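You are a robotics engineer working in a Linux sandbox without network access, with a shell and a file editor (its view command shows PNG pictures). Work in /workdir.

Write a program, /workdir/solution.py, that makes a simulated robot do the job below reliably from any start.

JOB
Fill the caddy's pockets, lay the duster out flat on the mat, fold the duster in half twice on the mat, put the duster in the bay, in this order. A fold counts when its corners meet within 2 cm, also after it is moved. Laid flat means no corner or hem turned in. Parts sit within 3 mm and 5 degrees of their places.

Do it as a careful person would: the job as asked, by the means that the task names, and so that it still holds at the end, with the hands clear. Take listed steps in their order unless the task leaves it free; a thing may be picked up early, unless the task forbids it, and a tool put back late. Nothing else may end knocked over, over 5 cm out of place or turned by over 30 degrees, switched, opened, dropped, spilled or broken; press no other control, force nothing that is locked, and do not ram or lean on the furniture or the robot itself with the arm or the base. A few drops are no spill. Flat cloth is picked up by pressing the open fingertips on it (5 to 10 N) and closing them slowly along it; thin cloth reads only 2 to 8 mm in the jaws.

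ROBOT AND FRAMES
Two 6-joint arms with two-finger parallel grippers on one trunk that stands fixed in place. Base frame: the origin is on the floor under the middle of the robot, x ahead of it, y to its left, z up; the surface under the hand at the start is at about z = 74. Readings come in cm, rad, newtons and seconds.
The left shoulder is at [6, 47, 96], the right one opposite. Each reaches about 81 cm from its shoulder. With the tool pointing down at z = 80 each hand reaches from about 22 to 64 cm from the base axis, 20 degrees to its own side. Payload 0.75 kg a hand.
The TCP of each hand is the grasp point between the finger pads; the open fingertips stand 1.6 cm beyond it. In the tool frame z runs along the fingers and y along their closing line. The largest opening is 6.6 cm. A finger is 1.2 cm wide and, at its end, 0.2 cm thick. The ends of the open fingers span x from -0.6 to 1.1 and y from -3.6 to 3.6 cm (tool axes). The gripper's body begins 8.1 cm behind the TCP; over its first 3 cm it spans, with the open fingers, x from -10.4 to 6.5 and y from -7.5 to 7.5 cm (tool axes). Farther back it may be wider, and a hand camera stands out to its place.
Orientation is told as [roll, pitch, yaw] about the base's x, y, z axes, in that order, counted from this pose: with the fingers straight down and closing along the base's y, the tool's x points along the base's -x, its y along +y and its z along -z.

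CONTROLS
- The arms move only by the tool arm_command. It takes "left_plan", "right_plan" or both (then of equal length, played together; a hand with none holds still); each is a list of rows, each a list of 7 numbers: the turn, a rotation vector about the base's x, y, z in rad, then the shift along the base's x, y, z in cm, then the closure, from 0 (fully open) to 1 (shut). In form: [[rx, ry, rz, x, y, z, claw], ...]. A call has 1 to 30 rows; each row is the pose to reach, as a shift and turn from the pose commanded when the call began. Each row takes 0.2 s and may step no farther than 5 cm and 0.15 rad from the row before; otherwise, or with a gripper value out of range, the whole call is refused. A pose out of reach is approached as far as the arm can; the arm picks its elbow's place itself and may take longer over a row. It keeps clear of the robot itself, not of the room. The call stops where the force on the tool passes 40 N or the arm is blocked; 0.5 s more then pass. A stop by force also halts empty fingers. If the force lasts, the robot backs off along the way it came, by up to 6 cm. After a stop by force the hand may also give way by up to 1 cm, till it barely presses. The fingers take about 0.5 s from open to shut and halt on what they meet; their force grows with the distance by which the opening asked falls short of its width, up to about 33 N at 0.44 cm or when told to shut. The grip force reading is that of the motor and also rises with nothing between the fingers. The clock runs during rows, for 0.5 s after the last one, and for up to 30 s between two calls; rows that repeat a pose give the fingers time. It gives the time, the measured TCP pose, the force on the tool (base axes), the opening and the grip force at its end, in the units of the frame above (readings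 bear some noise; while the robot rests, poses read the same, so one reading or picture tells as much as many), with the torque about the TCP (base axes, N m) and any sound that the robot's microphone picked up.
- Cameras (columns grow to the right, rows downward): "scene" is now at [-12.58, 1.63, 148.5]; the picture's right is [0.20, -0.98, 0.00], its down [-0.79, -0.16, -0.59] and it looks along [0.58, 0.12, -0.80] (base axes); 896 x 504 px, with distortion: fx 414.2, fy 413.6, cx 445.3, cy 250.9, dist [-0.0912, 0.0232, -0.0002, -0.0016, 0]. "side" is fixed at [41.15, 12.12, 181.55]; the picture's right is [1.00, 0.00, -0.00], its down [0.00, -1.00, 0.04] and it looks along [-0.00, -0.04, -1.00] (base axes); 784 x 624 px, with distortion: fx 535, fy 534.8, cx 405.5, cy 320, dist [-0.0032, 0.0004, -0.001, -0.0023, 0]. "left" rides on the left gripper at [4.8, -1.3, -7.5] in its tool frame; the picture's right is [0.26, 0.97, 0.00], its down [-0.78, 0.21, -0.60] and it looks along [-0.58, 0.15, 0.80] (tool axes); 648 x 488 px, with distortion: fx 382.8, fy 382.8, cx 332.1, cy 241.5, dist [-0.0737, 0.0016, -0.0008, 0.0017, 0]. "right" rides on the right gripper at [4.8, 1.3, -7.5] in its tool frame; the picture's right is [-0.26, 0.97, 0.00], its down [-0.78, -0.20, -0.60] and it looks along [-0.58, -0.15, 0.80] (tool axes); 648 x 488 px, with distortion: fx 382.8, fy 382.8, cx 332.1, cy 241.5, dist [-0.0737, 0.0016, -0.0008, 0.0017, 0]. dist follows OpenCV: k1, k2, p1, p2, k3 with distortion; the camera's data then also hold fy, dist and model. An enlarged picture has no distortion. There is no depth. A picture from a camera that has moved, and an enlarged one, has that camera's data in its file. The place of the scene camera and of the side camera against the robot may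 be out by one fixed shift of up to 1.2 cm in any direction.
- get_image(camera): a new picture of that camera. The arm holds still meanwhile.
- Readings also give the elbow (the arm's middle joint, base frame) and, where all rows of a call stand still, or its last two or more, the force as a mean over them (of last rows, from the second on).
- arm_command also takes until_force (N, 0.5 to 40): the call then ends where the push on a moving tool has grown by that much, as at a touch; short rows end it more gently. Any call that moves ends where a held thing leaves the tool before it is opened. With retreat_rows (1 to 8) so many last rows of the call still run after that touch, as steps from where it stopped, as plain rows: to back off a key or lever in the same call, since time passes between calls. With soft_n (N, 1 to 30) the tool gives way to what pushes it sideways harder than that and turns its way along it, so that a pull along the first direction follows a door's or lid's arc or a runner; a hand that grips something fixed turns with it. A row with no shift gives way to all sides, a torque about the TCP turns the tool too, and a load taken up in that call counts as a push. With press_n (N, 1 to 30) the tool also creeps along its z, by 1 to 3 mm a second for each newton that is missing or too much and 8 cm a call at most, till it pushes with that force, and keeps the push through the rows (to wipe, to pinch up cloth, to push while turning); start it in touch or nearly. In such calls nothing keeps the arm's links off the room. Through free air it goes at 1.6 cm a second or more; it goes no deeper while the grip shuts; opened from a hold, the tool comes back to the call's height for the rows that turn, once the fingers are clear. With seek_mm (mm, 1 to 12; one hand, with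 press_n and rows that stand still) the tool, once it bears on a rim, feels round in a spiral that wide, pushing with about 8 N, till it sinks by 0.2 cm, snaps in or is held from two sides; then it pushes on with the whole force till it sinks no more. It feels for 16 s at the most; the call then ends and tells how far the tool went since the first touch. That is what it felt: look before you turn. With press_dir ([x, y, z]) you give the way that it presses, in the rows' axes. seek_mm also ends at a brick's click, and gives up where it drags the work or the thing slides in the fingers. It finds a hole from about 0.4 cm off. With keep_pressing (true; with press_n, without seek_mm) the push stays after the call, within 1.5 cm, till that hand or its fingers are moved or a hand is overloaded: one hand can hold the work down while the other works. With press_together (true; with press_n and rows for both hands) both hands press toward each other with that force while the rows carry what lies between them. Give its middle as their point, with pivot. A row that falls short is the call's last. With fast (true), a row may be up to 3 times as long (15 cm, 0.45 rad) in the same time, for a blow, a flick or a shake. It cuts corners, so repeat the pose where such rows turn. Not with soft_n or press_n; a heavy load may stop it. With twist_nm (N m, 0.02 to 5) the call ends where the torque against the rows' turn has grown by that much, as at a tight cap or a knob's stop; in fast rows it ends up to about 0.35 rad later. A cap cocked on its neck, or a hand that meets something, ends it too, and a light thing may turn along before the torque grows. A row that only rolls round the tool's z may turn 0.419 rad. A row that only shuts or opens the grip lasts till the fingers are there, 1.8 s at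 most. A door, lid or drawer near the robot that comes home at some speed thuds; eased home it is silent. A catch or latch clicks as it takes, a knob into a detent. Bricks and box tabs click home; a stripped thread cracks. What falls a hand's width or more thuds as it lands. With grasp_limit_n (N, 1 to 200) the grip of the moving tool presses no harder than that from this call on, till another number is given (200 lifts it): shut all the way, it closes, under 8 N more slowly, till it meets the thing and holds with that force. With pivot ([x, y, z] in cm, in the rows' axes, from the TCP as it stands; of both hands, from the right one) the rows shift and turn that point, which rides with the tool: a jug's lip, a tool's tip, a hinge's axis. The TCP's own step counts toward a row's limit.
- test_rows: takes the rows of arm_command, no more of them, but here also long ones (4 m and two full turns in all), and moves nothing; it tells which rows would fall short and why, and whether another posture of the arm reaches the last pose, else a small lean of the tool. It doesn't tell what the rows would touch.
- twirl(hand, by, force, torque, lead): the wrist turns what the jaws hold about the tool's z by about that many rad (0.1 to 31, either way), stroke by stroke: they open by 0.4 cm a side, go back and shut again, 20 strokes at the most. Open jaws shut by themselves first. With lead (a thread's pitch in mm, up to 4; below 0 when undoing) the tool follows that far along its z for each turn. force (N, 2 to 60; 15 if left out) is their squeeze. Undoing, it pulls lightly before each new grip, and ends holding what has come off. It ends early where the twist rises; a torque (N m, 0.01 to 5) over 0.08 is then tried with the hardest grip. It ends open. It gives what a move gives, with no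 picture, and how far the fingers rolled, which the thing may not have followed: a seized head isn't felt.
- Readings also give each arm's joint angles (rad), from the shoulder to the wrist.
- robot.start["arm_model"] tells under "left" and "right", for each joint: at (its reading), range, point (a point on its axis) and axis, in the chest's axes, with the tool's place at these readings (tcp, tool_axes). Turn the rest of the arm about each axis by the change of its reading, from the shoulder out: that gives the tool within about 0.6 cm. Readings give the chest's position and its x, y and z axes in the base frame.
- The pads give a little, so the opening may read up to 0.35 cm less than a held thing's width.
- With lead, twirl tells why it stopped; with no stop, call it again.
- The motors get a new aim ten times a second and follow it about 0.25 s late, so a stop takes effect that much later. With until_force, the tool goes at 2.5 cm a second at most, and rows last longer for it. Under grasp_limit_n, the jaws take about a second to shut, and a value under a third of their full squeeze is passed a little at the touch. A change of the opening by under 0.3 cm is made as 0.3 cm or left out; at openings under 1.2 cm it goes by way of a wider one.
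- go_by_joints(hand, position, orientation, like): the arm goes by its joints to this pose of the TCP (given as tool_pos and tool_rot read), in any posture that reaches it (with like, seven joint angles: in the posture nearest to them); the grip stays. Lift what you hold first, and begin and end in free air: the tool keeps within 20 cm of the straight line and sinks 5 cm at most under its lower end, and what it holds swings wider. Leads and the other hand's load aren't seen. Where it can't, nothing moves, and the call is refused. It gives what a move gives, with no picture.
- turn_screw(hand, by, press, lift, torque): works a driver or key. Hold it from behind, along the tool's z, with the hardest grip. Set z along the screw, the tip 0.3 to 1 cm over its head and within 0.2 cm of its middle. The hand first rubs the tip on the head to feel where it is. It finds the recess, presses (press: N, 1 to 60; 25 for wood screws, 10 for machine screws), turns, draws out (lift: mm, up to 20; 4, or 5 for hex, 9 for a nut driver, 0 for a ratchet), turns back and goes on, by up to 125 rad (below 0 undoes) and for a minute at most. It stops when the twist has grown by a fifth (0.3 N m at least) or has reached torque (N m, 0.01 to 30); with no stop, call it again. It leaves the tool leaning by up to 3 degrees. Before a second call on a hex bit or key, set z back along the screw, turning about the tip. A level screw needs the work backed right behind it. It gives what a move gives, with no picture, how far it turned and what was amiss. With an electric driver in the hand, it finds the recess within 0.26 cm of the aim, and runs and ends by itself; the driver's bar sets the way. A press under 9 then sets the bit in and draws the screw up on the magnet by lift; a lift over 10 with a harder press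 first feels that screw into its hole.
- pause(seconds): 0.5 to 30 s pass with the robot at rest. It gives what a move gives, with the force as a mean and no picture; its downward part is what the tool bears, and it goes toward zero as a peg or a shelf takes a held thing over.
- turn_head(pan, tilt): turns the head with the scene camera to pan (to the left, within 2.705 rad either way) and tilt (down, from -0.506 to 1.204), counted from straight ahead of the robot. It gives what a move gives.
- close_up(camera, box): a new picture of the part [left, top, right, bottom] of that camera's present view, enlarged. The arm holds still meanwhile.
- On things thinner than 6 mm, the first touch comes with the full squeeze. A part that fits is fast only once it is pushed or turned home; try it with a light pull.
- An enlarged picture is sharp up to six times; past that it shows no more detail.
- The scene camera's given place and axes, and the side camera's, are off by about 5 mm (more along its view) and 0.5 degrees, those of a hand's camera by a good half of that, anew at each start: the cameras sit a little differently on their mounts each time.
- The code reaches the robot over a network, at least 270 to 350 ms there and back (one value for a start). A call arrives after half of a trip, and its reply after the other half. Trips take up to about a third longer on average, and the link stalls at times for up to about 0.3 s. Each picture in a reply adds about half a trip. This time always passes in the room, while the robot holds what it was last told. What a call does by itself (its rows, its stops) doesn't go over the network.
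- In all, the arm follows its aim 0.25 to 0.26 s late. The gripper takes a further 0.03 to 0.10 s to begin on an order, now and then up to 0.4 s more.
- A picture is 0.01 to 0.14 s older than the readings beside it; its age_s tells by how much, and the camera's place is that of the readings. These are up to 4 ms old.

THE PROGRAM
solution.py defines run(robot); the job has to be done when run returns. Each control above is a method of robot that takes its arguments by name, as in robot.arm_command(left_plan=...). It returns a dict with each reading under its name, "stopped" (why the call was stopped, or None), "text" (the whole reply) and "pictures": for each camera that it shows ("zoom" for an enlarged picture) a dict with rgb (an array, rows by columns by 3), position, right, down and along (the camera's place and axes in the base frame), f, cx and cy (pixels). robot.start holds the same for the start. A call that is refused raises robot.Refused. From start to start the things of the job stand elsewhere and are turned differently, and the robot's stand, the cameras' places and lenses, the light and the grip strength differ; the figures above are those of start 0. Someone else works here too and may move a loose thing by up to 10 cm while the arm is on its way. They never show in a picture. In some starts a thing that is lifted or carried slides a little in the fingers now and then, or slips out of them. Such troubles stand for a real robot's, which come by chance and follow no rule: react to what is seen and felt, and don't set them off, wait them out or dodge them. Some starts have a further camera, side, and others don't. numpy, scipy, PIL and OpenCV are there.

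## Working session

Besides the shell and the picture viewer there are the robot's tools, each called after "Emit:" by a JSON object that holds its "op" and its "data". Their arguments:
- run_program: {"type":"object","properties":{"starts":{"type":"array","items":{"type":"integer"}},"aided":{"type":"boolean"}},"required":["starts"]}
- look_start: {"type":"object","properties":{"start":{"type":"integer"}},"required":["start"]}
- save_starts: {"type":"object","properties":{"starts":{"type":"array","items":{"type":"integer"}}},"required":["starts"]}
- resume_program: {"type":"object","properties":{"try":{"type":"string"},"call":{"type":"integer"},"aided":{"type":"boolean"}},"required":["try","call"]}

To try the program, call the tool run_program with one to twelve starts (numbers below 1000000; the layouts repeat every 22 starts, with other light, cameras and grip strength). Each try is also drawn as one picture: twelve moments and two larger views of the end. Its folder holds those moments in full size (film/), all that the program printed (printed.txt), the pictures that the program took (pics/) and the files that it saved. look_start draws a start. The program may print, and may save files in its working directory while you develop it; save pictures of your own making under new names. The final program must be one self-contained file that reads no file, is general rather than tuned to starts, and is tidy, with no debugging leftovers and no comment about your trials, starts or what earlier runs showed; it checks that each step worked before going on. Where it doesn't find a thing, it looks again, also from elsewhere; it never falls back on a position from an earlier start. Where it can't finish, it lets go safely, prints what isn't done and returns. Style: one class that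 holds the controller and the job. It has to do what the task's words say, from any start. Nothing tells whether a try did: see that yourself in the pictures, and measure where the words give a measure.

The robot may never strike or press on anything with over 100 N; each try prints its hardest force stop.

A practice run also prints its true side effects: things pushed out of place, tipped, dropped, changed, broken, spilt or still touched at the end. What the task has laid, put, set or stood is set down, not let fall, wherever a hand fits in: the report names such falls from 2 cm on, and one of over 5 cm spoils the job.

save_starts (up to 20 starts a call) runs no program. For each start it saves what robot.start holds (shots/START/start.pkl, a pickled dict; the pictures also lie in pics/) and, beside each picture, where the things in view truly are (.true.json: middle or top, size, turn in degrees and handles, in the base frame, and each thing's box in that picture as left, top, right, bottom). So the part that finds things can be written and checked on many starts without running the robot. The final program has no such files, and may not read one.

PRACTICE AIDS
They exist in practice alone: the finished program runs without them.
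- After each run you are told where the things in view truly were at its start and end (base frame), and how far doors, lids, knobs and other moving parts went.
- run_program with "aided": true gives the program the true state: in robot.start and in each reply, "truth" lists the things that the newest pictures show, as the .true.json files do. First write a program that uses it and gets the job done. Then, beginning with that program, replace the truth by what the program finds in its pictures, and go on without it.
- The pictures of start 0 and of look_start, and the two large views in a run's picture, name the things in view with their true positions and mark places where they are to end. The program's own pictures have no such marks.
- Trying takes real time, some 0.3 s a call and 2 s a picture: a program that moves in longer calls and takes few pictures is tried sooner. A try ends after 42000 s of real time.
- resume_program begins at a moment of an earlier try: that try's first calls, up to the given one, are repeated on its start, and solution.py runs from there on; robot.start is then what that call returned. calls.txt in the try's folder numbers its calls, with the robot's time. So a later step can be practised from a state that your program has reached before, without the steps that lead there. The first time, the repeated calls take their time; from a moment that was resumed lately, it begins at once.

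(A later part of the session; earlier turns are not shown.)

```bash
cd /workdir; grep -h "ERR\|FOLD\|REDO\|IRON\|FLIP\|step" runs/049*/log.txt | cut -c1-190 | head -230
```

```text
[111|p7|t310|r1343] FLIP
[127|p8|t349|r1503] IRON b b 1.2 true s 1.1 side -0.2 z 0.1
[165|p19|t415|r1738] IRON c b 1.6 true s 1.7 side 0.0 z 1.4
[179|p24|t437|r1797] IRON a b 1.6 true s 1.7 side 0.1 z 1.4
[215|p30|t511|r2071] IRON b b 1.6 true s 1.8 side 0.1 z 1.4
[250|p36|t589|r2329] IRON c b 1.2 true s 1.0 side -0.2 z 1.0
[286|p47|t651|r2552] FLIP
[307|p48|t705|r2796] IRON a b 3.2 true s 3.0 side 0.1 z 3.0
[321|p53|t730|r2871] IRON b b 3.4 true s 3.6 side 0.1 z 3.1
[355|p59|t807|r3178] FOLD1 v h
[363|p60|t832|r3285] ERR hang1 [-0.9  0.8 -0.7] [-2.3  1.2 -0.3] top 17.8
[370|p62|t842|r3340] ERR held1 [-0.2  1.7 -1.3] [ 0.   0.8 -0.6] top 3.4
[374|p63|t852|r3363] ERR fold1 [-0.3  1.7 -1.3] [-0.1  0.8 -0.5] top 1.9
[374|p63|t852|r3363] FOLD2 (5.5, 11) 3 0.7 x
[384|p64|t879|r3481]   step 5.5 o 0.24 [38.76 -8.89 74.52]
[389|p65|t889|r3519]   step 11 o 0.19 [44.14 -9.41 74.56]
[393|p67|t895|r3549] ERR hang2 max 26.5 top 20.2 | top [-1.2  6.7 -0.6] | in-top [ 2.2  9.3 -7.1] | in-bot [-12.61 -12.59  -5.9 ]
[401|p69|t911|r3606] ERR fold2 max 26.6 top 4.2 | top [0.2 2.5 2.2] | in-top [ 0.01 15.7  -0.2 ] | in-bot [-17.9   -3.89   1.5 ]
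[112|p9|t254|r1169] FLIP
[127|p10|t290|r1313] IRON c b 1.6 true s 1.3 side 0.1 z 0.6
[141|p15|t310|r1371] IRON a b 1.3 true s 1.1 side -0.2 z 0.7
[167|p23|t368|r1569] IRON b b 1.5 true s 1.0 side -1.3 z 0.8
[181|p28|t388|r1625] IRON c b 1.5 true s 1.4 side -0.4 z 0.6
[216|p34|t459|r1906] IRON a b 1.4 true s 1.2 side -0.7 z 0.8
[230|p39|t481|r1962] IRON b b 1.3 true s 1.1 side -0.7 z 0.6
[268|p50|t550|r2220] FOLD1 v h
[275|p51|t568|r2297] ERR hang1 [-1.73  3.69 -1.9 ] [-0.49 -1.5  -0.1 ] top 17.9
[282|p53|t576|r2357] ERR held1 [-1.13  3.09  0.5 ] [-0.49 -1.2  -0.6 ] top 4.0
[285|p54|t585|r2382] ERR fold1 [-1.02  2.89  0.6 ] [-0.39 -1.1  -0.6 ] top 2.3
[411|p64|t898|r3845] FLIP
[53|p4|t132|r626] FLIP
[99|p6|t236|r1023] IRON a b 1.5 true s 3.5 side 0.1 z 2.5
[113|p11|t258|r1073] FOLD1 v h
[120|p12|t279|r1152] ERR hang1 [0.49 1.   1.7 ] [-2.19 -1.41 -1.3 ] top 17.9
[127|p14|t287|r1203] ERR held1 [-2.61  0.88 -0.6 ] [-1.19 -0.91 -1.6 ] top 3.7
[130|p15|t296|r1230] ERR fold1 [-2.71  0.88 -0.4 ] [-1.09 -0.91 -1.6 ] top 3.9
[251|p36|t577|r2409] IRON b b 2.2 true s 1.7 side -0.6 z 2.0
[265|p41|t600|r2470] IRON c b 1.3 true s 0.9 side -0.2 z 1.7
[413|p60|t941|r3912] IRON a b 2.3 true s 2.2 side 1.2 z 2.2
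[427|p65|t964|r3969] IRON b b 2.1 true s 1.8 side 1.4 z 1.9
[77|p9|t189|r840] FLIP
[143|p20|t339|r1373] FOLD1 v h
[150|p21|t356|r1450] ERR hang1 [-1.69 -1.61  0.3 ] [-3.08 -2.42  1.6 ] top 18.0
[157|p23|t364|r1496] ERR held1 [-1.19 -1.31  0.  ] [-3.79 -1.63 -0.6 ] top 4.2
[161|p24|t374|r1516] ERR fold1 [-1.19 -1.41  0.  ] [-3.89 -1.63 -0.6 ] top 2.1
[201|p27|t475|r2019] IRON b b 1.5 true s 2.3 side 0.2 z 1.4
[215|p32|t496|r2074] FOLD1 v h
[222|p33|t514|r2142] ERR hang1 [-1.2   0.59 -0.7 ] [-2.11  1.09  0.1 ] top 18.1
[229|p35|t522|r2187] ERR held1 [-1.11  1.59 -1.2 ] [-1.01  0.99 -0.8 ] top 4.1
[232|p36|t531|r2210] ERR fold1 [-1.01  1.49 -1.2 ] [-1.01  0.99 -0.8 ] top 1.9
[232|p36|t531|r2210] FOLD2 (4.5, 8, 11.5) 0 0 x
[242|p37|t560|r2339]   step 4.5 o 0.31 [37.7  -8.93 74.61]
[246|p38|t568|r2373]   step 8 o 0.29 [41.06 -8.92 74.55]
[250|p39|t581|r2418]   step 11.5 o 0.22 [44.74 -8.91 74.5 ]
[254|p41|t587|r2450] ERR hang2 max 24.7 top 19.7 | top [-1.3  -0.71 -1.1 ] | in-top [-0.93  3.79 -7.4 ] | in-bot [ -8.17 -19.86  -7.6 ]
[262|p43|t606|r2521] ERR fold2 max 21.4 top 6.1 | top [-2.11  1.29  0.  ] | in-top [-4.51 16.27  0.1 ] | in-bot [-14.38  -2.7    0.  ]
[297|p46|t688|r2924] FLIP
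[329|p48|t776|r3351] IRON c b 1.9 true s 1.2 side -0.2 z 2.1
[343|p53|t797|r3408] IRON a b 2.2 true s 1.4 side -0.1 z 2.3
[379|p59|t878|r3685] FLIP
[403|p65|t919|r3833] IRON b b 2.5 true s 3.6 side -0.4 z 0.1
[417|p70|t942|r3868] IRON c b 2.4 true s 3.5 side -0.4 z 0.1
[63|p7|t164|r747] IRON c b 2.7 true s 2.5 side -0.9 z 1.2
[77|p12|t186|r808] IRON a b 2.5 true s 2.3 side -0.9 z 1.4
[115|p7|t275|r1335] FOLD1 v h
[122|p8|t298|r1442] ERR hang1 [-0.9   0.09 -0.2 ] [-1.9  -0.22  0.  ] top 17.8
[129|p10|t306|r1503] ERR held1 [-0.6   0.09  0.  ] [-1.39 -0.52 -0.4 ] top 3.6
[132|p11|t314|r1524] ERR fold1 [-0.7   0.19  0.  ] [-1.29 -0.51 -0.4 ] top 2.0
[132|p11|t314|r1524] FOLD2 (5.5, 11) 3 0 x
[142|p12|t338|r1616]   step 5.5 o 0.36 [39.36  6.5  74.56]
[147|p13|t352|r1689]   step 11 o 0.48 [44.71  6.29 74.39]
[152|p15|t362|r1740] ERR hang2 max 2.5 top 20.3 | top [0.19 1.   0.5 ] | in-top [ 0.09  1.   -0.2 ] | in-bot [-1.7   0.28 -1.  ]
[161|p17|t375|r1801] ERR fold2 max 3.2 top 2.7 | top [-0.22  2.2   0.2 ] | in-top [-0.33  2.5   0.  ] | in-bot [-1.83  2.58  0.  ]
[161|p17|t375|r1801] REDO 4.0 0 y
[169|p18|t391|r1864] ERR hang2 max 3.3 top 18.2 | top [-0.23  3.    0.5 ] | in-top [-0.23  3.2  -0.7 ] | in-bot [-1.42  1.68 -1.2 ]
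[177|p20|t406|r1928] ERR redo max 3.4 top 2.5 | top [-0.93  2.49  0.3 ] | in-top [-0.63  3.09  0.1 ] | in-bot [-1.53  3.08  0.1 ]
[177|p20|t406|r1928] REDO 2.0 0.7 y
[185|p21|t425|r2021] ERR hang2 max 4.2 top 18.5 | top [0.36 3.5  1.8 ] | in-top [0.76 4.01 0.8 ] | in-bot [ 0.08  1.7  -0.2 ]
[193|p23|t440|r2096] ERR redo max 1.8 top 2.1 | top [ 0.41 -0.5   0.6 ] | in-top [0.8  0.41 0.8 ] | in-bot [-0.31  1.    0.  ]
[275|p33|t629|r3148] FLIP
[350|p37|t808|r3855] FLIP
[82|p5|t231|r1082] FLIP
[168|p24|t404|r1785] FOLD1 v h
[176|p25|t428|r1904] ERR hang1 [-2.71  5.55 -3.2 ] [-3.08 -1.16 -0.1 ] top 17.6
[183|p27|t436|r1955] ERR held1 [2.62 4.25 0.4 ] [-0.68 -1.21  0.  ] top 3.5
[186|p28|t450|r1995] ERR fold1 [2.94 3.36 0.1 ] [-0.58 -1.31  0.  ] top 3.6
[315|p50|t729|r3369] FLIP
[368|p55|t852|r3840] IRON b b 1.7 true s 1.5 side -0.1 z 1.4
[382|p60|t875|r3887] IRON c b 1.4 true s 1.5 side 0.0 z 1.3
[36|p3|t88|r485] FLIP
[81|p14|t182|r849] FLIP
[121|p21|t270|r1168] IRON b b 1.4 true s 1.5 side 0.1 z 1.2
[135|p26|t295|r1218] IRON c b 1.5 true s 1.6 side -0.0 z 1.2
[170|p37|t359|r1468] FLIP
[266|p47|t596|r2486] IRON a b 2.5 true s 4.4 side 0.3 z 1.9
[280|p52|t619|r2542] IRON b b 2.5 true s 4.3 side 0.4 z 1.8
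[331|p59|t735|r3078] FLIP
[360|p64|t801|r3395] IRON c b 2.8 true s 5.2 side -0.4 z 0.1
[374|p69|t826|r3464] IRON a b 2.9 true s 5.4 side -0.3 z 0.1
[429|p81|t954|r3860] IRON b b 1.3 true s 2.0 side 0.2 z 1.4
[63|p7|t160|r755] FOLD1 v h
[70|p8|t178|r827] ERR hang1 [-3.6   1.29  0.4 ] [-0.8  0.8 -0.1] top 17.7
[77|p10|t187|r875] ERR held1 [-1.   1.  -0.4] [-0.3  0.7 -0.1] top 3.8
[80|p11|t195|r893] ERR fold1 [-1.   1.1 -0.4] [-0.3  0.7 -0.1] top 2.0
[80|p11|t195|r893] FOLD2 (5.5, 11) 3 0 x
[90|p12|t221|r984]   step 5.5 o 0.31 [39.15  5.62 74.71]
[95|p13|t232|r1042]   step 11 o 0.4 [44.52  5.63 74.53]
[99|p15|t239|r1080] ERR hang2 max 6.0 top 21.2 | top [1.79 4.4  3.6 ] | in-top [2.1  0.71 0.8 ] | in-bot [0.2 0.8 0.2]
[107|p17|t260|r1149] ERR fold2 max 3.5 top 2.2 | top [ 2.2  -0.99  0.7 ] | in-top [2.2  0.91 0.1 ] | in-bot [-0.8  0.8  0.1]
[107|p17|t260|r1149] REDO 4.0 0.7 x
[115|p18|t278|r1212] ERR hang2 max 3.9 top 19.7 | top [1.8 1.1 3.3] | in-top [ 0.9 -0.2  0.3] | in-bot [0.3 0.6 0. ]
[124|p20|t294|r1285] ERR redo max 5.1 top 2.7 | top [ 4.9  -0.39  0.5 ] | in-top [4.9  1.51 0.  ] | in-bot [ 1.4 -0.4  0. ]
[124|p20|t294|r1285] REDO 4.0 0 x
[132|p21|t313|r1376] ERR hang2 max 11.8 top 19.7 | top [ 1.3 -1.8  3.1] | in-top [ 0.93 -9.4  -5.9 ] | in-bot [-0.88 -9.1  -4.7 ]
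[141|p23|t330|r1437] ERR redo max 8.0 top 3.1 | top [-0.9 -1.3  0.3] | in-top [-7.21  2.68  0.  ] | in-bot [-7.9   1.48  0.  ]
[185|p26|t440|r1986] FLIP
[249|p38|t587|r2630] FLIP
[272|p43|t639|r2890] IRON a b 1.4 true s 0.9 side -0.8 z 0.7
[301|p49|t709|r3215] FOLD1 v h
[308|p50|t732|r3315] ERR hang1 [-3.6  -0.51 -0.4 ] [-2.9  -1.01  0.2 ] top 18.1
[315|p52|t741|r3387] ERR held1 [-1.2 -0.6 -0.7] [-0.8 -1.   0. ] top 4.1
[318|p53|t750|r3409] ERR fold1 [-1.2 -0.5 -0.8] [-0.9 -1.   0. ] top 2.1
[318|p53|t750|r3409] FOLD2 (4.5, 8, 11.5) 2.5 0 y
[328|p54|t782|r3550]   step 4.5 o 0.19 [38.08  5.97 74.53]
[333|p55|t796|r3606]   step 8 o 0.25 [41.47  6.09 74.61]
[338|p56|t807|r3648]   step 11.5 o 0.28 [44.96  6.18 74.49]
[342|p58|t813|r3682] ERR hang2 max 29.4 top 19.0 | top [ 2.89  4.91 -0.3 ] | in-top [ 1.77 10.7  -7.5 ] | in-bot [ -9.76 -16.33  -7.7 ]
[351|p60|t830|r3735] ERR fold2 max 26.3 top 3.8 | top [1.19 4.   0.7 ] | in-top [ 1.65 19.8   0.  ] | in-bot [-10.19  -3.63   0.  ]
[118|p12|t280|r1231] FOLD1 v h
[125|p13|t298|r1304] ERR hang1 [0.  0.1 0.4] [-0.79  1.71 -0.1 ] top 18.1
[132|p15|t306|r1357] ERR held1 [-1.6   0.21  0.6 ] [-1.1  -0.09 -0.1 ] top 3.9
[136|p16|t316|r1378] ERR fold1 [-1.6   0.21  0.6 ] [-1.1  -0.09 -0.1 ] top 2.0
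[136|p16|t316|r1378] FOLD2 (4.5, 8, 11.5) 0 0 x
[146|p17|t345|r1502]   step 4.5 o 0.45 [38.75  5.36 74.61]
[150|p18|t353|r1535]   step 8 o 0.33 [42.18  5.37 74.48]
[154|p19|t365|r1591]   step 11.5 o 0.88 [45.78  5.45 74.49]
[158|p21|t372|r1628] ERR hang2 max 16.7 top 20.3 | top [-4.29  1.23  0.6 ] | in-top [-3.27 -9.08 -6.8 ] | in-bot [ -1.9  -13.49  -7.  ]
[166|p23|t387|r1679] ERR fold2 max 9.6 top 5.8 | top [-0.91 -1.89 -0.2 ] | in-top [-8.47  3.96 -0.4 ] | in-bot [-7.01 -1.65 -0.5 ]
[270|p29|t667|r3186] IRON b b 2.1 true s 2.6 side 0.3 z 1.9
[284|p34|t690|r3247] IRON c b 2.2 true s 2.5 side 0.3 z 1.9
[348|p42|t859|r3894] FLIP
[219|p34|t479|r1993] FLIP
[256|p41|t554|r2361] FLIP
[375|p57|t844|r3674] FLIP
[54|p4|t126|r555] FLIP
[113|p17|t235|r980] FOLD1 v h
[121|p18|t260|r1089] ERR hang1 [-0.21 -2.8   0.2 ] [-2.2  -0.99  0.4 ] top 17.4
[128|p20|t268|r1139] ERR held1 [-2.9  -0.39  0.  ] [-2.3  -0.59 -0.4 ] top 3.6
[131|p21|t276|r1156] ERR fold1 [-2.9  -0.39  0.  ] [-2.3  -0.59 -0.5 ] top 2.1
[297|p38|t686|r3274] FLIP
```

```bash
cd /workdir; python3 dev/crep.py 049 | cut -c1-260 | head -80; cat dev/crep.py; cat dev/ps.py; cat dev/st2.py
```

```text
start6 3:.27 Tl 16:.38 +r0 33:.54 -r0 50:.94 63:.98 FOLD1 80:.49 FOLD2 107:.28 124:.25 141:.27 142:.27 +r0 162:.51 +r0 185:.78 +r0 200:.87 -MJ 222:.99 -MG 249:.93 {STOPPED stopped in row 10 (lef} +MG 272:.81 286:.80 -r0 301:1.0 FOLD1 318:.48 FOLD2 351:.38 352:
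start7 3:.25 Tl 21:.25 Tl {STOPPED stopped in row 9 (left} 35:.30 +r0 60:.46 -r0 76:.73 -r0 94:.99 +MK 118:1.0 FOLD1 136:.48 FOLD2 166:.27 167:.27 {STOPPED stopped in row 9 (left} +r0 188:.43 +r0 210:.39 -r0 230:.46 250:.46 +r0 270:.97 284:.99 298:.96 -r0 315:
start8 3:.23 Tl 16:.40 {STOPPED stopped in row 10 (lef} +r0 36:.37 +r0 55:.64 68:.62 -r0 87:.86 {STOPPED stopped in row 10 (rig} +r0 105:.90 +MJ 129:.91 -MK 150:.71 +r0 167:.80 -MJ 191:.84 204:.83 219:.79 +r0 235:.76 -MK 256:.97 -MJ 281:.98 -r0 297:.95 +MK {ST
start9 3:.30 Tl 16:.55 -r0 33:.78 +r0 54:.98 +r0 69:.89 -MK 89:1.0 +MJ 113:1.0 FOLD1 131:.48 132:.48 143:.52 +r0 164:.48 -r0 180:.54 +MJ 202:.54 Tr 222:.29 +r0 241:.37 -r0 263:.52 -r0 280:.57 +r0 297:.96 +r0 312:.80 -MK 333:1.0 +MJ {STOPPED stopped in row 2 (r
start10 3:.23 Tl 21:.27 Tl 34:.35 +r0 55:.56 -r0 70:.81 92:.76 -r0 111:.83 -r0 127:.80 141:.83 +MJ 165:1.0 179:1.0 193:1.0 +r0 215:.95 229:.96 250:.94 264:1.0 -MK 286:.99 +r0 307:.84 321:.84 335:.84 -r0 355:1.0 FOLD1 374:.50 FOLD2 401:.35 402:.35 +r0 421:.83 -
start11 3:.26 Tl {STOPPED stopped in row 10 (lef} 17:.34 +r0 37:.46 {STOPPED stopped in row 10 (lef} -r0 62:.74 -r0 80:.89 94:.91 +r0 112:.95 +r0 127:.76 141:.77 155:.77 167:.75 181:.78 197:.72 +r0 216:.91 230:.91 244:.91 -MK 268:.99 FOLD1 285:.50 286:.50 +r0 
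start12 3:.27 Tl 16:.32 +r0 36:.80 -r0 53:.99 +r0 84:.79 -r0 99:1.0 113:1.0 FOLD1 130:.52 131:.52 +r0 152:.76 163:.75 -MJ 189:.86 202:.87 -r0 227:.81 +MJ 251:1.0 265:1.0 279:1.0 -MG {STOPPED stopped in row 2 (righ} 301:.43 Tl 314:.48 -r0 331:.66 +r0 349:.81 +r
start13 3:.24 Tl 17:.32 +r0 40:.76 -r0 56:.99 +MG 77:.95 +r0 92:.87 104:.82 -r0 120:.97 +MK 143:1.0 FOLD1 161:.53 162:.53 +r0 184:.51 -r0 201:.88 215:.99 FOLD1 232:.50 FOLD2 262:.25 263:.25 +r0 281:.66 -r0 297:.96 -r0 313:.82 +r0 329:.94 343:1.0 357:1.0 -r0 37
start14 3:.21 Tl 16:.32 +r0 31:.56 {STOPPED stopped in row 10 (lef} +r0 50:.90 63:.88 77:.94 91:.91 102:.82 -r0 126:.81 140:.78 +r0 162:.79 {STOPPED stopped in row 10 (lef} 182:.77 {STOPPED stopped in row 4 (righ} 202:.75 -MJ 228:.78 240:.82 +r0 257:1.0 -MJ 27
start15 3:.24 Tl 16:.35 -r0 33:.42 {STOPPED stopped in row 3 (righ} +r0 64:.52 -r0 79:.56 -r0 96:.67 +r0 115:1.0 FOLD1 132:.48 FOLD2 161:.26 177:.25 193:.27 194:.27 +r0 211:.33 -r0 232:.51 +r0 255:.94 -MK 275:.97 -r0 291:.81 +r0 309:.93 -r0 326:.83 +r0 350:.96
start16 3:.25 Tl 16:.34 +r0 41:.51 -r0 59:.48 +r0 82:.98 +MG 110:.80 -MJ 132:.98 144:.97 -MG 168:1.0 FOLD1 186:.50 187:.50 +MK 219:.55 -r0 {STOPPED stopped in row 5 (left} 236:.53 -r0 252:.77 -r0 268:.81 +MJ 291:.91 -MK 315:.90 {STOPPED stopped in row 9 (left}
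start19 3:.26 Tl 16:.31 +r0 36:.94 +MG 60:.79 -MJ 81:.98 -r0 97:.81 +MK 121:1.0 135:1.0 149:.98 -MJ 170:.96 -r0 193:.77 -r0 213:.98 +r0 229:.83 -r0 244:.99 -MK 266:.99 280:1.0 294:.99 -r0 315:.88 +r0 331:1.0 +MG 360:.79 374:.80 388:.80 -r0 403:1.0 416:.99 429:
import sys,glob,re
for r in sorted(glob.glob(f'/workdir/runs/{sys.argv[1]}*'),key=lambda r:int(r.split('start')[1])):
    L=open(r+'/log.txt').read().split('\n'); out=[]
    for l in L:
        h,_,t=l.partition('] '); t=t.strip(); n=h[1:].split('|')[0]
        if t.startswith('LOOK'): out.append(f"{n}:{t.split()[1][-3:] if t.split()[1][0]=='0' else '1.0'}")
        elif t.startswith('TRAIL'): out.append('T'+t.split()[1][0])
        elif t.startswith('SPREAD'): w=t.split(); out.append(('+' if float(w[1])>0 else '-')+('M' if w[2]=='True' else 'r')+(w[3] if len(w)>3 else ''))
        elif t.startswith(('FOLD','SCOOP','TURNOUT')): out.append(t.split()[0])
        elif t.startswith(('STOWED','STOPPED','SHORT','DONE')): out.append('{'+t[:30]+'}'+(h.split('|')[3] if t.startswith('DONE') else ''))
        elif not l.startswith('[') and l: out.append('\n'+l[:160])
    print(r.split('_')[-1],' '.join(out))
"sheet of raw pictures: ps.py NNN cols start:a-b[:cams] ..."
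import sys; sys.path.insert(0,'/workdir/dev')
from dbg import *
num=sys.argv[1]; cols=int(sys.argv[2]); w=1680//cols; h=w*3//4; ims=[]
for k in sys.argv[3:]:
    k,sel,*cams=k.split(':'); a,b=map(int,sel.split('-'))
    for e in loadlog(f'{num}_start{k}'):
        if a<=e['n']<=b and (not cams or e['cam'][0] in cams[0] or e['tag'] in cams[0].split(',')):
            im=cv2.imread(e['file']); f=min(w/im.shape[1],h/im.shape[0]); im=cv2.resize(im,None,fx=f,fy=f,interpolation=cv2.INTER_AREA)[:h,:w]
            t=np.zeros((h,w,3),np.uint8); t[:im.shape[0],:im.shape[1]]=im
            for c,th in(((0,0,0),3),((255,255,255),1)): cv2.putText(t,f"{k} n{e['n']} {e['cam'][0]} {e['tag']}",(3,14),0,.5,c,th)
            ims.append(t)
ims+=[np.zeros((h,w,3),np.uint8)]*(-len(ims)%cols)
cv2.imwrite('/workdir/v/s.png',np.vstack([np.hstack(ims[i:i+cols]) for i in range(0,len(ims),cols)]))
import sys; sys.path.insert(0,'/workdir/dev')
from states import *
num=sys.argv[1]; cols=int(sys.argv[2]); n=1680//cols; ims=[]
for k in sys.argv[3:]:
    k,_,sel=k.partition(':'); E=[e for e in loadlog(f'{num}_start{k}') if e['tag']=='duster']
    if sel: a,b=map(int,sel.split('-')); E=[e for e in E if a<=e['n']<=b]
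    t=[tile(e,n,n/46,k) for e in E]; ims+=t
    if not sel: ims+=[np.zeros((n,n,3),np.uint8)]*(-len(ims)%cols)
ims+=[np.zeros((n,n,3),np.uint8)]*(-len(ims)%cols)
cv2.imwrite('/workdir/v/s.png',np.vstack([np.hstack(ims[i:i+cols]) for i in range(0,len(ims),cols)]))
```

```bash
cd /workdir; python3 dev/st2.py 049 10 10 13 19 15
```

```text
(no output)
```

View /workdir/v/s.png

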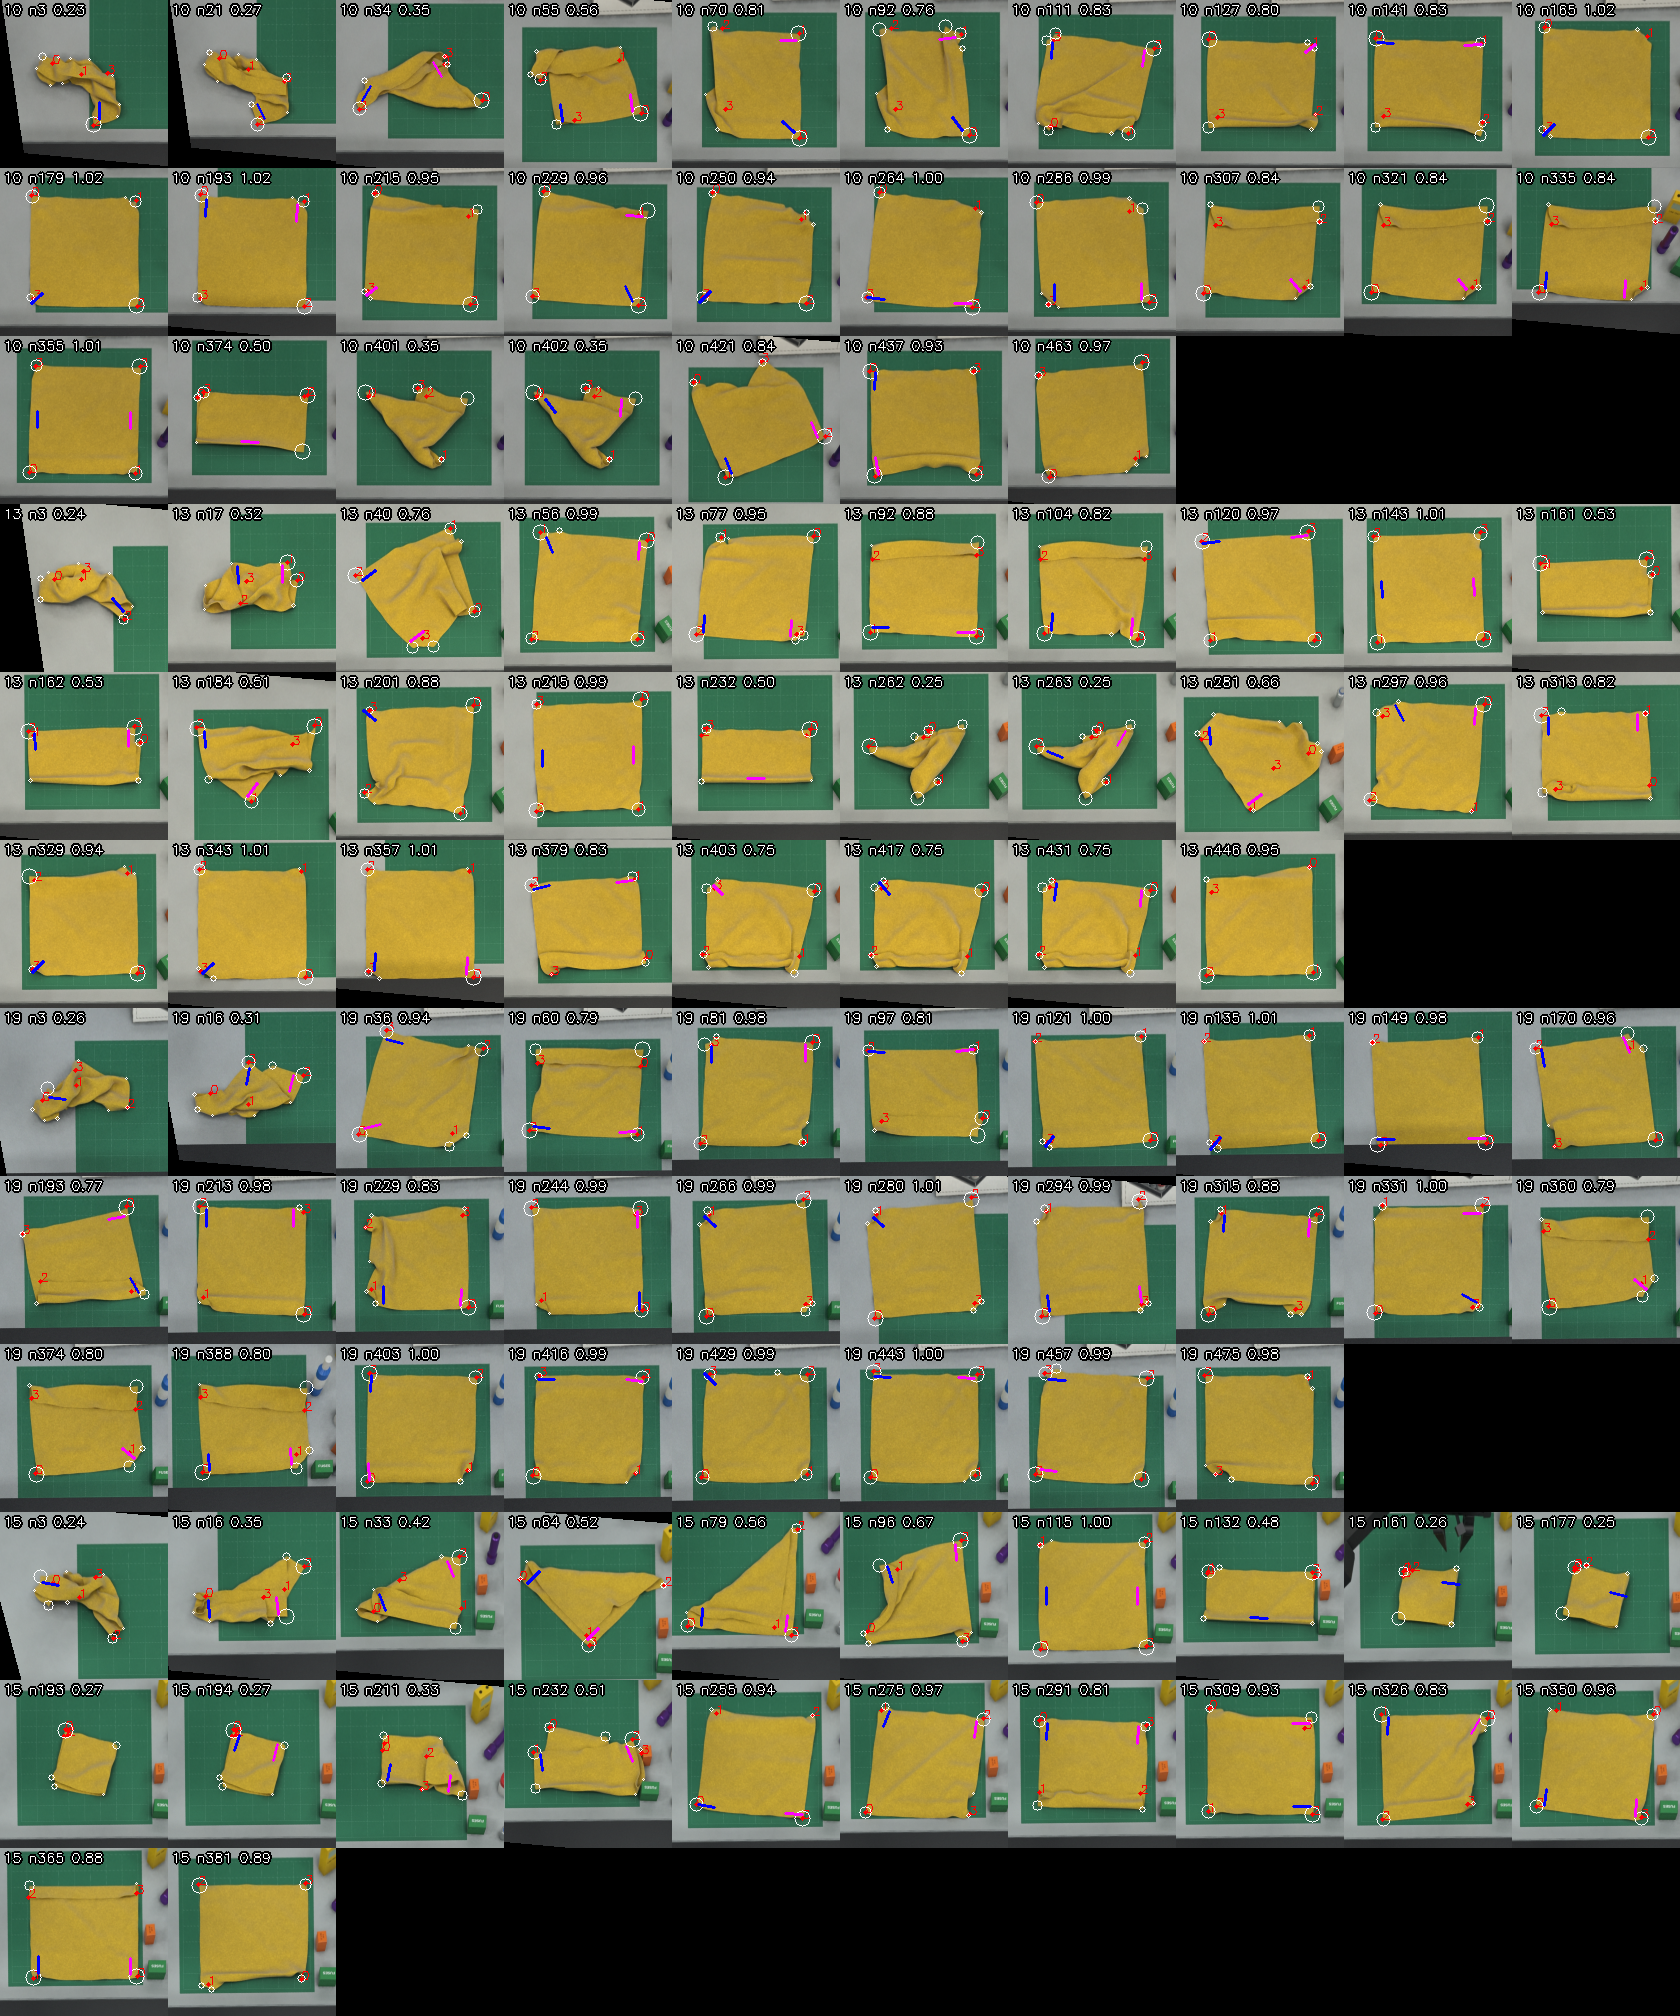

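```bash
cd /workdir; ls runs | sed 's/_start.*//' | uniq -c | tr '\n' ' '; echo; for f in cl cl2 cl3 f_old corner ear multi; do echo "== $f"; grep -n "def \|\"\"\"" dev/$f.py | cut -c1-150; done; cat dev/dbg.py | head -80
```

```text
      1 003       1 004       4 005       3 006       4 007       6 008       1 009       1 010       1 011       1 012       1 013       1 014       1 015       1 016       1 017       1 018       1 019       6 020       1 021       1 022       6 023       6 024       1 025       6 026       6 027       1 028       1 029       1 030       1 031       1 032       1 033       1 034       1 035       1 036       1 037       1 038      12 039       1 040       1 041       1 042       1 043      12 044       1 045       1 046      12 047      12 048      12 049 
== cl
4:    def tip(s,h): p,R=s.pose(h); return p+R@TIPV
5:    def face(s,h,p,yaw):
7:    def tp(s,h,xy,z,yaw,least=0.):
15:    def pinch(s,spots,gap=3.0,press=1.1,clear=7.,pics=False,steps=None):
29:    def tryp(s,h,xy,yaw,u,**k):
34:    def letgo(s,*hs,gap=2.6,up=7):
37:    def carry(s,pts,speed=14,**k):
40:    def top(s,c,r=22): return s.side(box(c,r))
== cl2
2:def about_x(a):
5:    def hp(s,h,xy,z,yaw,lean=0.,tilt=(0,0)):
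12:    def go(s,pts,speed=14,**k):
14:    def touch(s,T,press):
16:    def nip(s,spots,gap=4.5,press=.6,least=0.,z=0.15):
29:    def resync(s):
32:    def unnip(s,hs,gap=4.5,press=.6,out=None):
38:    def away(s,*hs):
40:    def look(s,tag,c=None,r=22):
44:def edge_spots(j,C,il,ir,side=1.8,deep=2.9):
49:def toward_pass(j,w,x0,cy):
53:def trial(j,h,xy,yaw,gap=4.5,press=.6,roll=0.,slide=(0,0),step=1.,z=.25,lift=5,tag='',back=True):
64:def soft(j,spots,gap=5.5,force=5,step=.45,least=0.,z=.3,roll=0.,slide=(0,0)):
72:def firm(j,*hs):
79:def level(j,pts):
84:def lay_pass(j,w,xf,cy,H=24.2):
89:def fold1(j,C,cy,xe):
98:def scoop(j,h,edge,inward,gap=4.5,outside=.8,roll=.07,press=.5,pics=False):
109:def feather(j,h,xy,yaw,gap=6.,step=.4,over=.04,relax=.3):
121:def mfold2(j,h,c,e,a,H=15.5):
126:def straddle(j,h,xy,yaw,gap,z,clear=3.5):
== cl3
4:    def play(s,rows,o):
8:    def take_up(s,hs):
10:    def come_down(s,poses,*a):
15:    def smooth_out(s,hs,*a):
17:    def pull_taut(s,*a):
19:    def best_pair(s,*a):
21:    def see_duster(s):
27:    def dump(s): pickle.dump(s.log,open('log.pkl','wb'))
28:    def save(s,name):
31:    def cloth_loop(s,n,folds=0):
== f_old
4:    def tip(self, hand):
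8:    def is_clear(self, place, axes, gap):
9:        """Whether the gripper keeps off the table, the robot's deck and the back of the bench."""
16:    def stance(self, hand, spot, yaw, lean=0.0, gap=4.5):
17:        """A pose with level fingertips at the spot, leaning as near to the given angle as can be."""
24:    def reaching(self, hand, spot, height, yaw, lean=0.0):
25:        """A pose with the fingertips at the spot: tilted and turned away from the shoulder as far as needed."""
37:    def carry(self, paths, speed=14.0, **options):
38:        """Lead the fingertips through waypoints (spot, height, yaw, lean)."""
42:    def correct(self, poses, deeper=0.0):
43:        """Add what the tools lack of these poses to their command."""
50:    def come_down(self, poses, gap, clear=8.0):
51:        """Bring open fingers over these poses, and gently down into them."""
61:    def gather(self, hands, slide=np.zeros(3), **options):
62:        """Shut the fingers slowly along the cloth."""
70:    def holds_cloth(self, hand):
73:    def take_up(self, hands):
74:        """Raise a pinch a little, and grip anew where the fingers have jammed short of full force."""
86:    def pinch(self, poses, gap=4.5, inward=None):
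87:        """Press the open fingertips on the cloth and pinch it up. True if every hand has it.
90:        """
102:    def smooth_out(self, hands, sweep):
103:        """Set a pinch down and open the fingers along the cloth, so that it lies flat again."""
109:    def let_go(self, hands, sweep=np.zeros(2)):
110:        """Open the fingers and draw them out of the cloth."""
120:    def see_duster(self):
121:        """The duster's outline from an enlarged picture, looking round for it if need be."""
132:    def work_centre(self):
133:        """The place on the mat for the open duster that both arms reach best."""
137:    def pinch_near(self, hand, duster, tip, yaw, lean, within):
138:        """The best pinch at an outline's tip with both fingertips well on the cloth, and its cost."""
155:    def pinch_pair(self, duster, tips):
156:        """Pinches for both hands at two tips of the outline, facing one another, or None."""
169:    def best_pair(self, duster, tips):
170:        """The best two-handed pass that the arms can make, or None."""
181:    def best_single(self, duster, tips):
182:        """The tip that is most likely a corner, as a hand and its pinch."""
190:    def hold_apart(self, centre, width, height, line=np.pi / 2):
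191:        """Waypoints for both hands at the ends of a level line."""
196:    def carry_apart(self, lines, **options):
200:    def hand_span(self):
203:    def hang_between(self, centre, width, height, **options):
204:        """Lift what both hands hold, and swing it square to the robot."""
210:    def pull_taut(self, centre, width, height):
211:        """Draw the hands apart till the cloth holds them back."""
217:    def spread(self, duster, plan):
218:        """Hang the duster between two pinches and lay it down on the mat, moving along x."""
231:    def trail(self, duster, hand, grip):
232:        """Hang the duster from one pinch, so that it untwists, and trail it across the mat."""
245:    def open_further(self, duster, afresh):
246:        """One pass toward a flat duster: between both hands, or, afresh, from one."""
257:    def is_on_mat(self, shape):
260:    def first_fold_pinches(self, shape):
261:        """Pinches at both ends of the flat duster's middle line, or None if it doesn't lie right."""
274:    def fold_lengthwise(self, poses):
275:        """Hang the duster from its middle line and lay it down with the crease toward the robot."""
286:    def fold_across(self, shape):
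287:        """Fold the strip in half toward the caddy.
291:        """
== corner
== ear
3:    def st(j,tag,k=1):
6:    def face(j,h,spot,d):
9:    def rub(j,h,a,b,g0,g1,d,force=4,n=8):
14:    def off_(j,h):
== multi
import sys,time,pickle,os
from job import *
np.set_printoptions(precision=2, suppress=True, linewidth=200)
cv2.setNumThreads(1)
class Dbg(CaddyJob):
    def __init__(s,robot):
        s.out=open('log.txt','w'); s.n=0; s.t0=time.time(); s.truth={}; s.log=[]; s.tag=None
        st=robot.start
        if 'arm_model' not in st:
            s.robot=robot; return
        s.keep(st); super().__init__(robot)
    def keep(s,r):
        for t in r.get('truth') or []: s.truth[t['name']]=t
    def call(s,c,**k):
        r=super().call(c,**k); s.n+=1; s.keep(r)
        if r.get('stopped') and 'until_force' not in k: s.note('   STOPPED '+str(r['stopped']))
        if c in('get_image','close_up'):
            P=next(iter(r['pictures'].values()))
            s.log.append(dict(n=s.n,cam=k['camera'],tag=s.tag,pic={a:b for a,b in P.items() if a!='rgb'},read={a:b for a,b in s.state.items() if a not in('pictures','text','truth')},truth=dict(s.truth),fix=s.scene_fix,arms={h:Bag(**vars(a)) for h,a in s.arms.items()},mat=s.mat,gap=dict(s.gap)))
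            pickle.dump(s.log,open('log.pkl','wb'))
        return r
    def note(s,*a): print(f"[{s.n}|p{len(s.log)}|t{s.state['t']:.0f}|r{time.time()-s.t0:.0f}]",*a,file=s.out,flush=True)
    def show(s,tag,*hs):
        s.note(tag,*(f"{h[0]}: p={s.pose(h)[0]} e={s.pose(h)[0]-s.goal(h)[0]} F={s.state[h+'_wrist_force']} o={s.opening(h)} g={s.state[h+'_grasp_force']}" for h in hs))
    def side(s,pts):
        w=s.frame['side']; px=project(w,pts).reshape(-1,2); size=np.array(w.rgb.shape[1::-1])
        lo=np.clip(px.min(0),0,size-40); hi=np.clip(px.max(0),lo+39,size)
        return s.grab('side',[int(v) for v in np.r_[lo,hi]])
    def save(s,name=None):
        d={k:v for k,v in vars(s).items() if k not in('robot','out','log','shots')}
        pickle.dump(d,open(name or f'state{s.n}.pkl','wb')); s.note('saved state')
    def restore(s,name):
        st=s.robot.start; vars(s).update(pickle.load(open(name,'rb'))); s.t0=time.time(); s.shots={h:[] for h in SIDE}
    def off(s):
        "table frame minus true frame, at the mat"
        return np.r_[s.mat.centre-np.array(s.truth['mat']['top'][:2]),0]
    def to_table(s,P):
        P=np.array(P,float); m=np.array(s.truth['mat']['top']); return (P-m)@about_z(s.mat.yaw).T+at_height(s.mat.centre,0.)
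    def dus(s,tag=''):
        d=s.truth['duster']; s.note('duster',tag,d['own_corners'],'open',d['lies_open'],'top',d['top_z']); return s.to_table(d['own_corners'])
def box(c,r,h=0.):
    return at_height(np.array(c)[:2]+r*np.array([[1,1],[1,-1],[-1,1],[-1,-1.]]),h)
def loadlog(run):
    import glob
    run=sorted(glob.glob(f'/workdir/runs/{run}' if 'start' in run else f'/workdir/runs/{run}*'))[0]
    log=pickle.load(open(run+'/log.pkl','rb')); fs=[f for f in sorted(glob.glob(run+'/pics/*.png'),key=lambda f:int(os.path.basename(f).split('_')[0])) if not os.path.basename(f).startswith('000')]
    for e,f in zip(log,fs): e['file']=f
    return log
def getview(e):
    v=view_of({**e['pic'],'rgb':cv2.imread(e['file'])[:,:,::-1].copy()}); h=e['cam']
    if h=='scene': return posed(v,v.place+e['fix'][1],e['fix'][0]@v.axes)
    if h=='side': return v
    return hand_view(e['arms'][h],Bag(view=v,reading=getread(e,h)))
def getread(e,h): return np.array(e['read'][h+'_tool_pos']),Rotation.from_euler('xyz',e['read'][h+'_tool_rot']).as_matrix()@DOWNWARD
def getpose(e,h): return true_pose(e['arms'][h],*getread(e,h))
def totable(e,P):
    m=np.array(e['truth']['mat']['top']); return (np.array(P,float)-m)@about_z(e['mat'].yaw).T+at_height(e['mat'].centre,0.)
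L,R_=LEFT,RIGHT
def start_no(): 
    import re
    return int(re.search(r'start(\d+)',os.getcwd()).group(1))
def setup(j):
    f=f'/workdir/cache/{start_no()}.pkl'; os.makedirs('/workdir/cache',exist_ok=True)
    j.park(L,R_)
    if os.path.exists(f):
        j.mat,j.scene_fix,errs,j.frame['scene']=pickle.load(open(f,'rb')); j.call('turn_head',pan=-0.1,tilt=0.9)
        for h in SIDE: j.arms[h].errors=errs[h]
    else:
        assert j.find_table()
        for h in (R_,L):
            j.tag='cal'; ok=j.calibrate(h); a=j.arms[h].errors
            j.note(h,ok,len(j.shots[h]),'%.2f'%j.refit_arm(h),np.degrees(a[:6]),a[6:12],np.degrees(a[12:])); j.park(h)
        j.frame['scene'].maps.clear()
        pickle.dump((j.mat,j.scene_fix,{h:j.arms[h].errors for h in SIDE},j.frame['scene']),open(f,'wb'))
    j.tag=None
def guarded(cls,body):
    def run(robot):
        import traceback
        j=cls(robot)
        try: body(j)
```

```bash
cd /workdir; for r in $(ls runs | sed 's/_start.*//' | uniq); do d=$(ls -d runs/${r}_* | head -1); echo "$r $(ls -d runs/${r}_* | wc -l) $(ls $d | tr '\n' ' ' | cut -c1-60) :: $(cat $d/log.txt $d/printed.txt 2>/dev/null | grep -o '\] [A-Za-z]\{3,\}[0-9]*' | sort | uniq -c | sort -rn | head -8 | awk '{printf "%s(%s) ",$3,$1}')"; done | cut -c1-220
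```

```text
003 1 calls.txt film film.png pics printed.txt solution.py  :: 
004 1 calls.txt film film.png log.pkl pics printed.txt solution.py :: 
005 4 calls.txt film film.png log.pkl pics printed.txt solution.py :: 
006 3 calls.txt film film.png log.pkl log.txt pics printed.txt sol :: 
007 4 calls.txt film film.png log.pkl log.txt pics printed.txt sol :: for(2) table(1) saved(1) right(1) left(1) 
008 6 calls.txt film film.png log.pkl log.txt pics printed.txt sol :: open(3) duster(3) right(1) left(1) 
009 1 calls.txt film film.png log.pkl log.txt pics printed.txt sol :: gap(15) open(1) duster(1) 
010 1 calls.txt film film.png log.pkl log.txt pics printed.txt sol :: open(8) duster(8) saved(3) 
011 1 calls.txt film film.png log.pkl log.txt pics printed.txt sol :: deep(12) 
012 1 calls.txt film film.png log.pkl log.txt pics printed.txt sol :: open(8) duster(8) saved(4) 
013 1 calls.txt film film.png log.pkl log.txt pics printed.txt sol :: moved(5) open(3) duster(3) 
014 1 calls.txt film film.png log.pkl log.txt pics printed.txt sol :: open(7) duster(7) saved(1) edge(1) 
015 1 calls.txt film film.png log.pkl log.txt pics printed.txt sol :: open(6) duster(6) saved(3) moved(1) laid(1) 
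016 1 calls.txt film film.png log.pkl log.txt pics printed.txt sol :: open(4) duster(4) saved(1) 
017 1 calls.txt film film.png log.pkl log.txt pics printed.txt sol :: open(7) duster(7) saved(2) lift(1) 
018 1 calls.txt film film.png log.pkl log.txt pics printed.txt sol :: open(5) duster(5) saved(2) yaw(1) rect(1) moved(1) edge(1) bay(1) 
019 1 a.pkl b.pkl c.pkl calls.txt film film.png log.pkl log.txt pi :: open(5) duster(5) saved(3) yaw(1) spare(1) pocket(1) moved(1) bay(1) 
020 6 calls.txt film film.png log.pkl log.txt pics printed.txt s0. :: single(1) saved(1) right(1) look(1) left(1) for(1) 
021 1 calls.txt film film.png log.pkl log.txt pics printed.txt sol :: right(1) look(1) left(1) 
022 1 calls.txt film film.png log.pkl log.txt pics printed.txt sol :: right(1) look(1) left(1) 
023 6 calls.txt film film.png log.pkl log.txt pics printed.txt s10 :: lean(11) LOOK(9) pair(7) 
024 6 calls.txt film film.png log.pkl log.txt pics printed.txt sol :: 
025 1 calls.txt film film.png log.pkl log.txt pics printed.txt sol :: 
026 6 calls.txt film film.png log.pkl log.txt pics printed.txt s11 :: foot(22) held(20) SURVEY(19) MOVE(18) caddy(14) down(10) home(8) true(4) 
027 6 calls.txt film film.png log.pkl log.txt pics printed.txt s11 :: SURVEY(8) foot(7) MOVE(7) right(1) left(1) DONE(1) 
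028 1 calls.txt film film.png log.pkl log.txt pics printed.txt s53 :: open(3) duster(3) LOOK(2) lean(1) 
029 1 calls.txt film film.png log.pkl log.txt pics printed.txt s53 :: open(4) duster(4) LOOK(2) lean(1) 
030 1 calls.txt film film.png hang.pkl log.pkl log.txt pics printe :: open(5) duster(5) lean(2) LOOK(1) 
031 1 calls.txt film film.png flip.pkl log.pkl log.txt pics printe :: right(1) open(1) left(1) duster(1) LOOK(1) 
032 1 calls.txt film film.png log.pkl log.txt pics printed.txt s53 :: lean(5) spread(2) shear(1) press(1) pinch(1) open(1) duster(1) LOOK(1) 
033 1 calls.txt film film.png log.pkl log.txt pics printed.txt s98 :: lean(4) spread(2) press(1) pinch(1) open(1) duster(1) LOOK(1) 
034 1 calls.txt film film.png log.pkl log.txt pics printed.txt s98 :: open(1) duster(1) LOOK(1) 
035 1 calls.txt film film.png log.pkl log.txt pics printed.txt s98 :: lean(4) pinch(2) press(1) pin(1) open(1) hover(1) duster(1) LOOK(1) 
036 1 calls.txt film film.png log.pkl log.txt pics printed.txt s98 :: shifted(2) pressed(2) opened(2) lifted(2) lean(2) open(1) duster(1) LOOK(1) 
037 1 calls.txt film film.png log.pkl log.txt pics printed.txt s53 :: drag(6) open(2) duster(2) LOOK(2) pinched(1) lean(1) 
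038 1 calls.txt film film.png log.pkl log.txt pics printed.txt s53 :: drag(10) open(2) duster(2) LOOK(2) pinched(1) lean(1) 
039 12 calls.txt film film.png log.pkl log.txt pics printed.txt s3. :: lean(2) open(1) duster(1) LOOK(1) 
040 1 calls.txt film film.png log.pkl log.txt pics printed.txt s53 :: drag(15) open(2) duster(2) LOOK(2) pinched(1) lean(1) 
041 1 calls.txt film film.png log.pkl log.txt pics printed.txt s10 :: open(3) duster(2) LOOK(2) press(1) off(1) lean(1) hover(1) 
042 1 calls.txt film film.png log.pkl log.txt pics printed.txt s10 :: open(3) duster(2) LOOK(2) press(1) off(1) lean(1) hover(1) 
043 1 calls.txt film film.png log.pkl log.txt pics printed.txt s12 :: open(4) duster(4) lean(2) LOOK(2) True(1) 
044 12 calls.txt film film.png log.pkl log.txt pics printed.txt s10 :: lean(31) LOOK(16) pair(11) SPREAD(11) SURVEY(9) foot(8) MOVE(8) FOLD1(2) 
045 1 calls.txt film film.png pics printed.txt solution.py  :: 
046 1 calls.txt film film.png pics printed.txt solution.py  :: 
047 12 calls.txt film film.png log.pkl log.txt pics printed.txt s11 :: lean(27) LOOK(15) pair(8) SPREAD(7) ERR(4) top(1) lower(1) TRAIL(1) 
048 12 calls.txt film film.png log.pkl log.txt pics printed.txt s11 :: lean(43) LOOK(22) pair(16) SPREAD(16) ERR(8) top(4) TRAIL(1) FOLD2(1) 
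049 12 calls.txt film film.png log.pkl log.txt pics printed.txt s11 :: lean(50) stray(27) LOOK(27) pair(14) SPREAD(12) IRON(7) ERR(5) top(3) 
```

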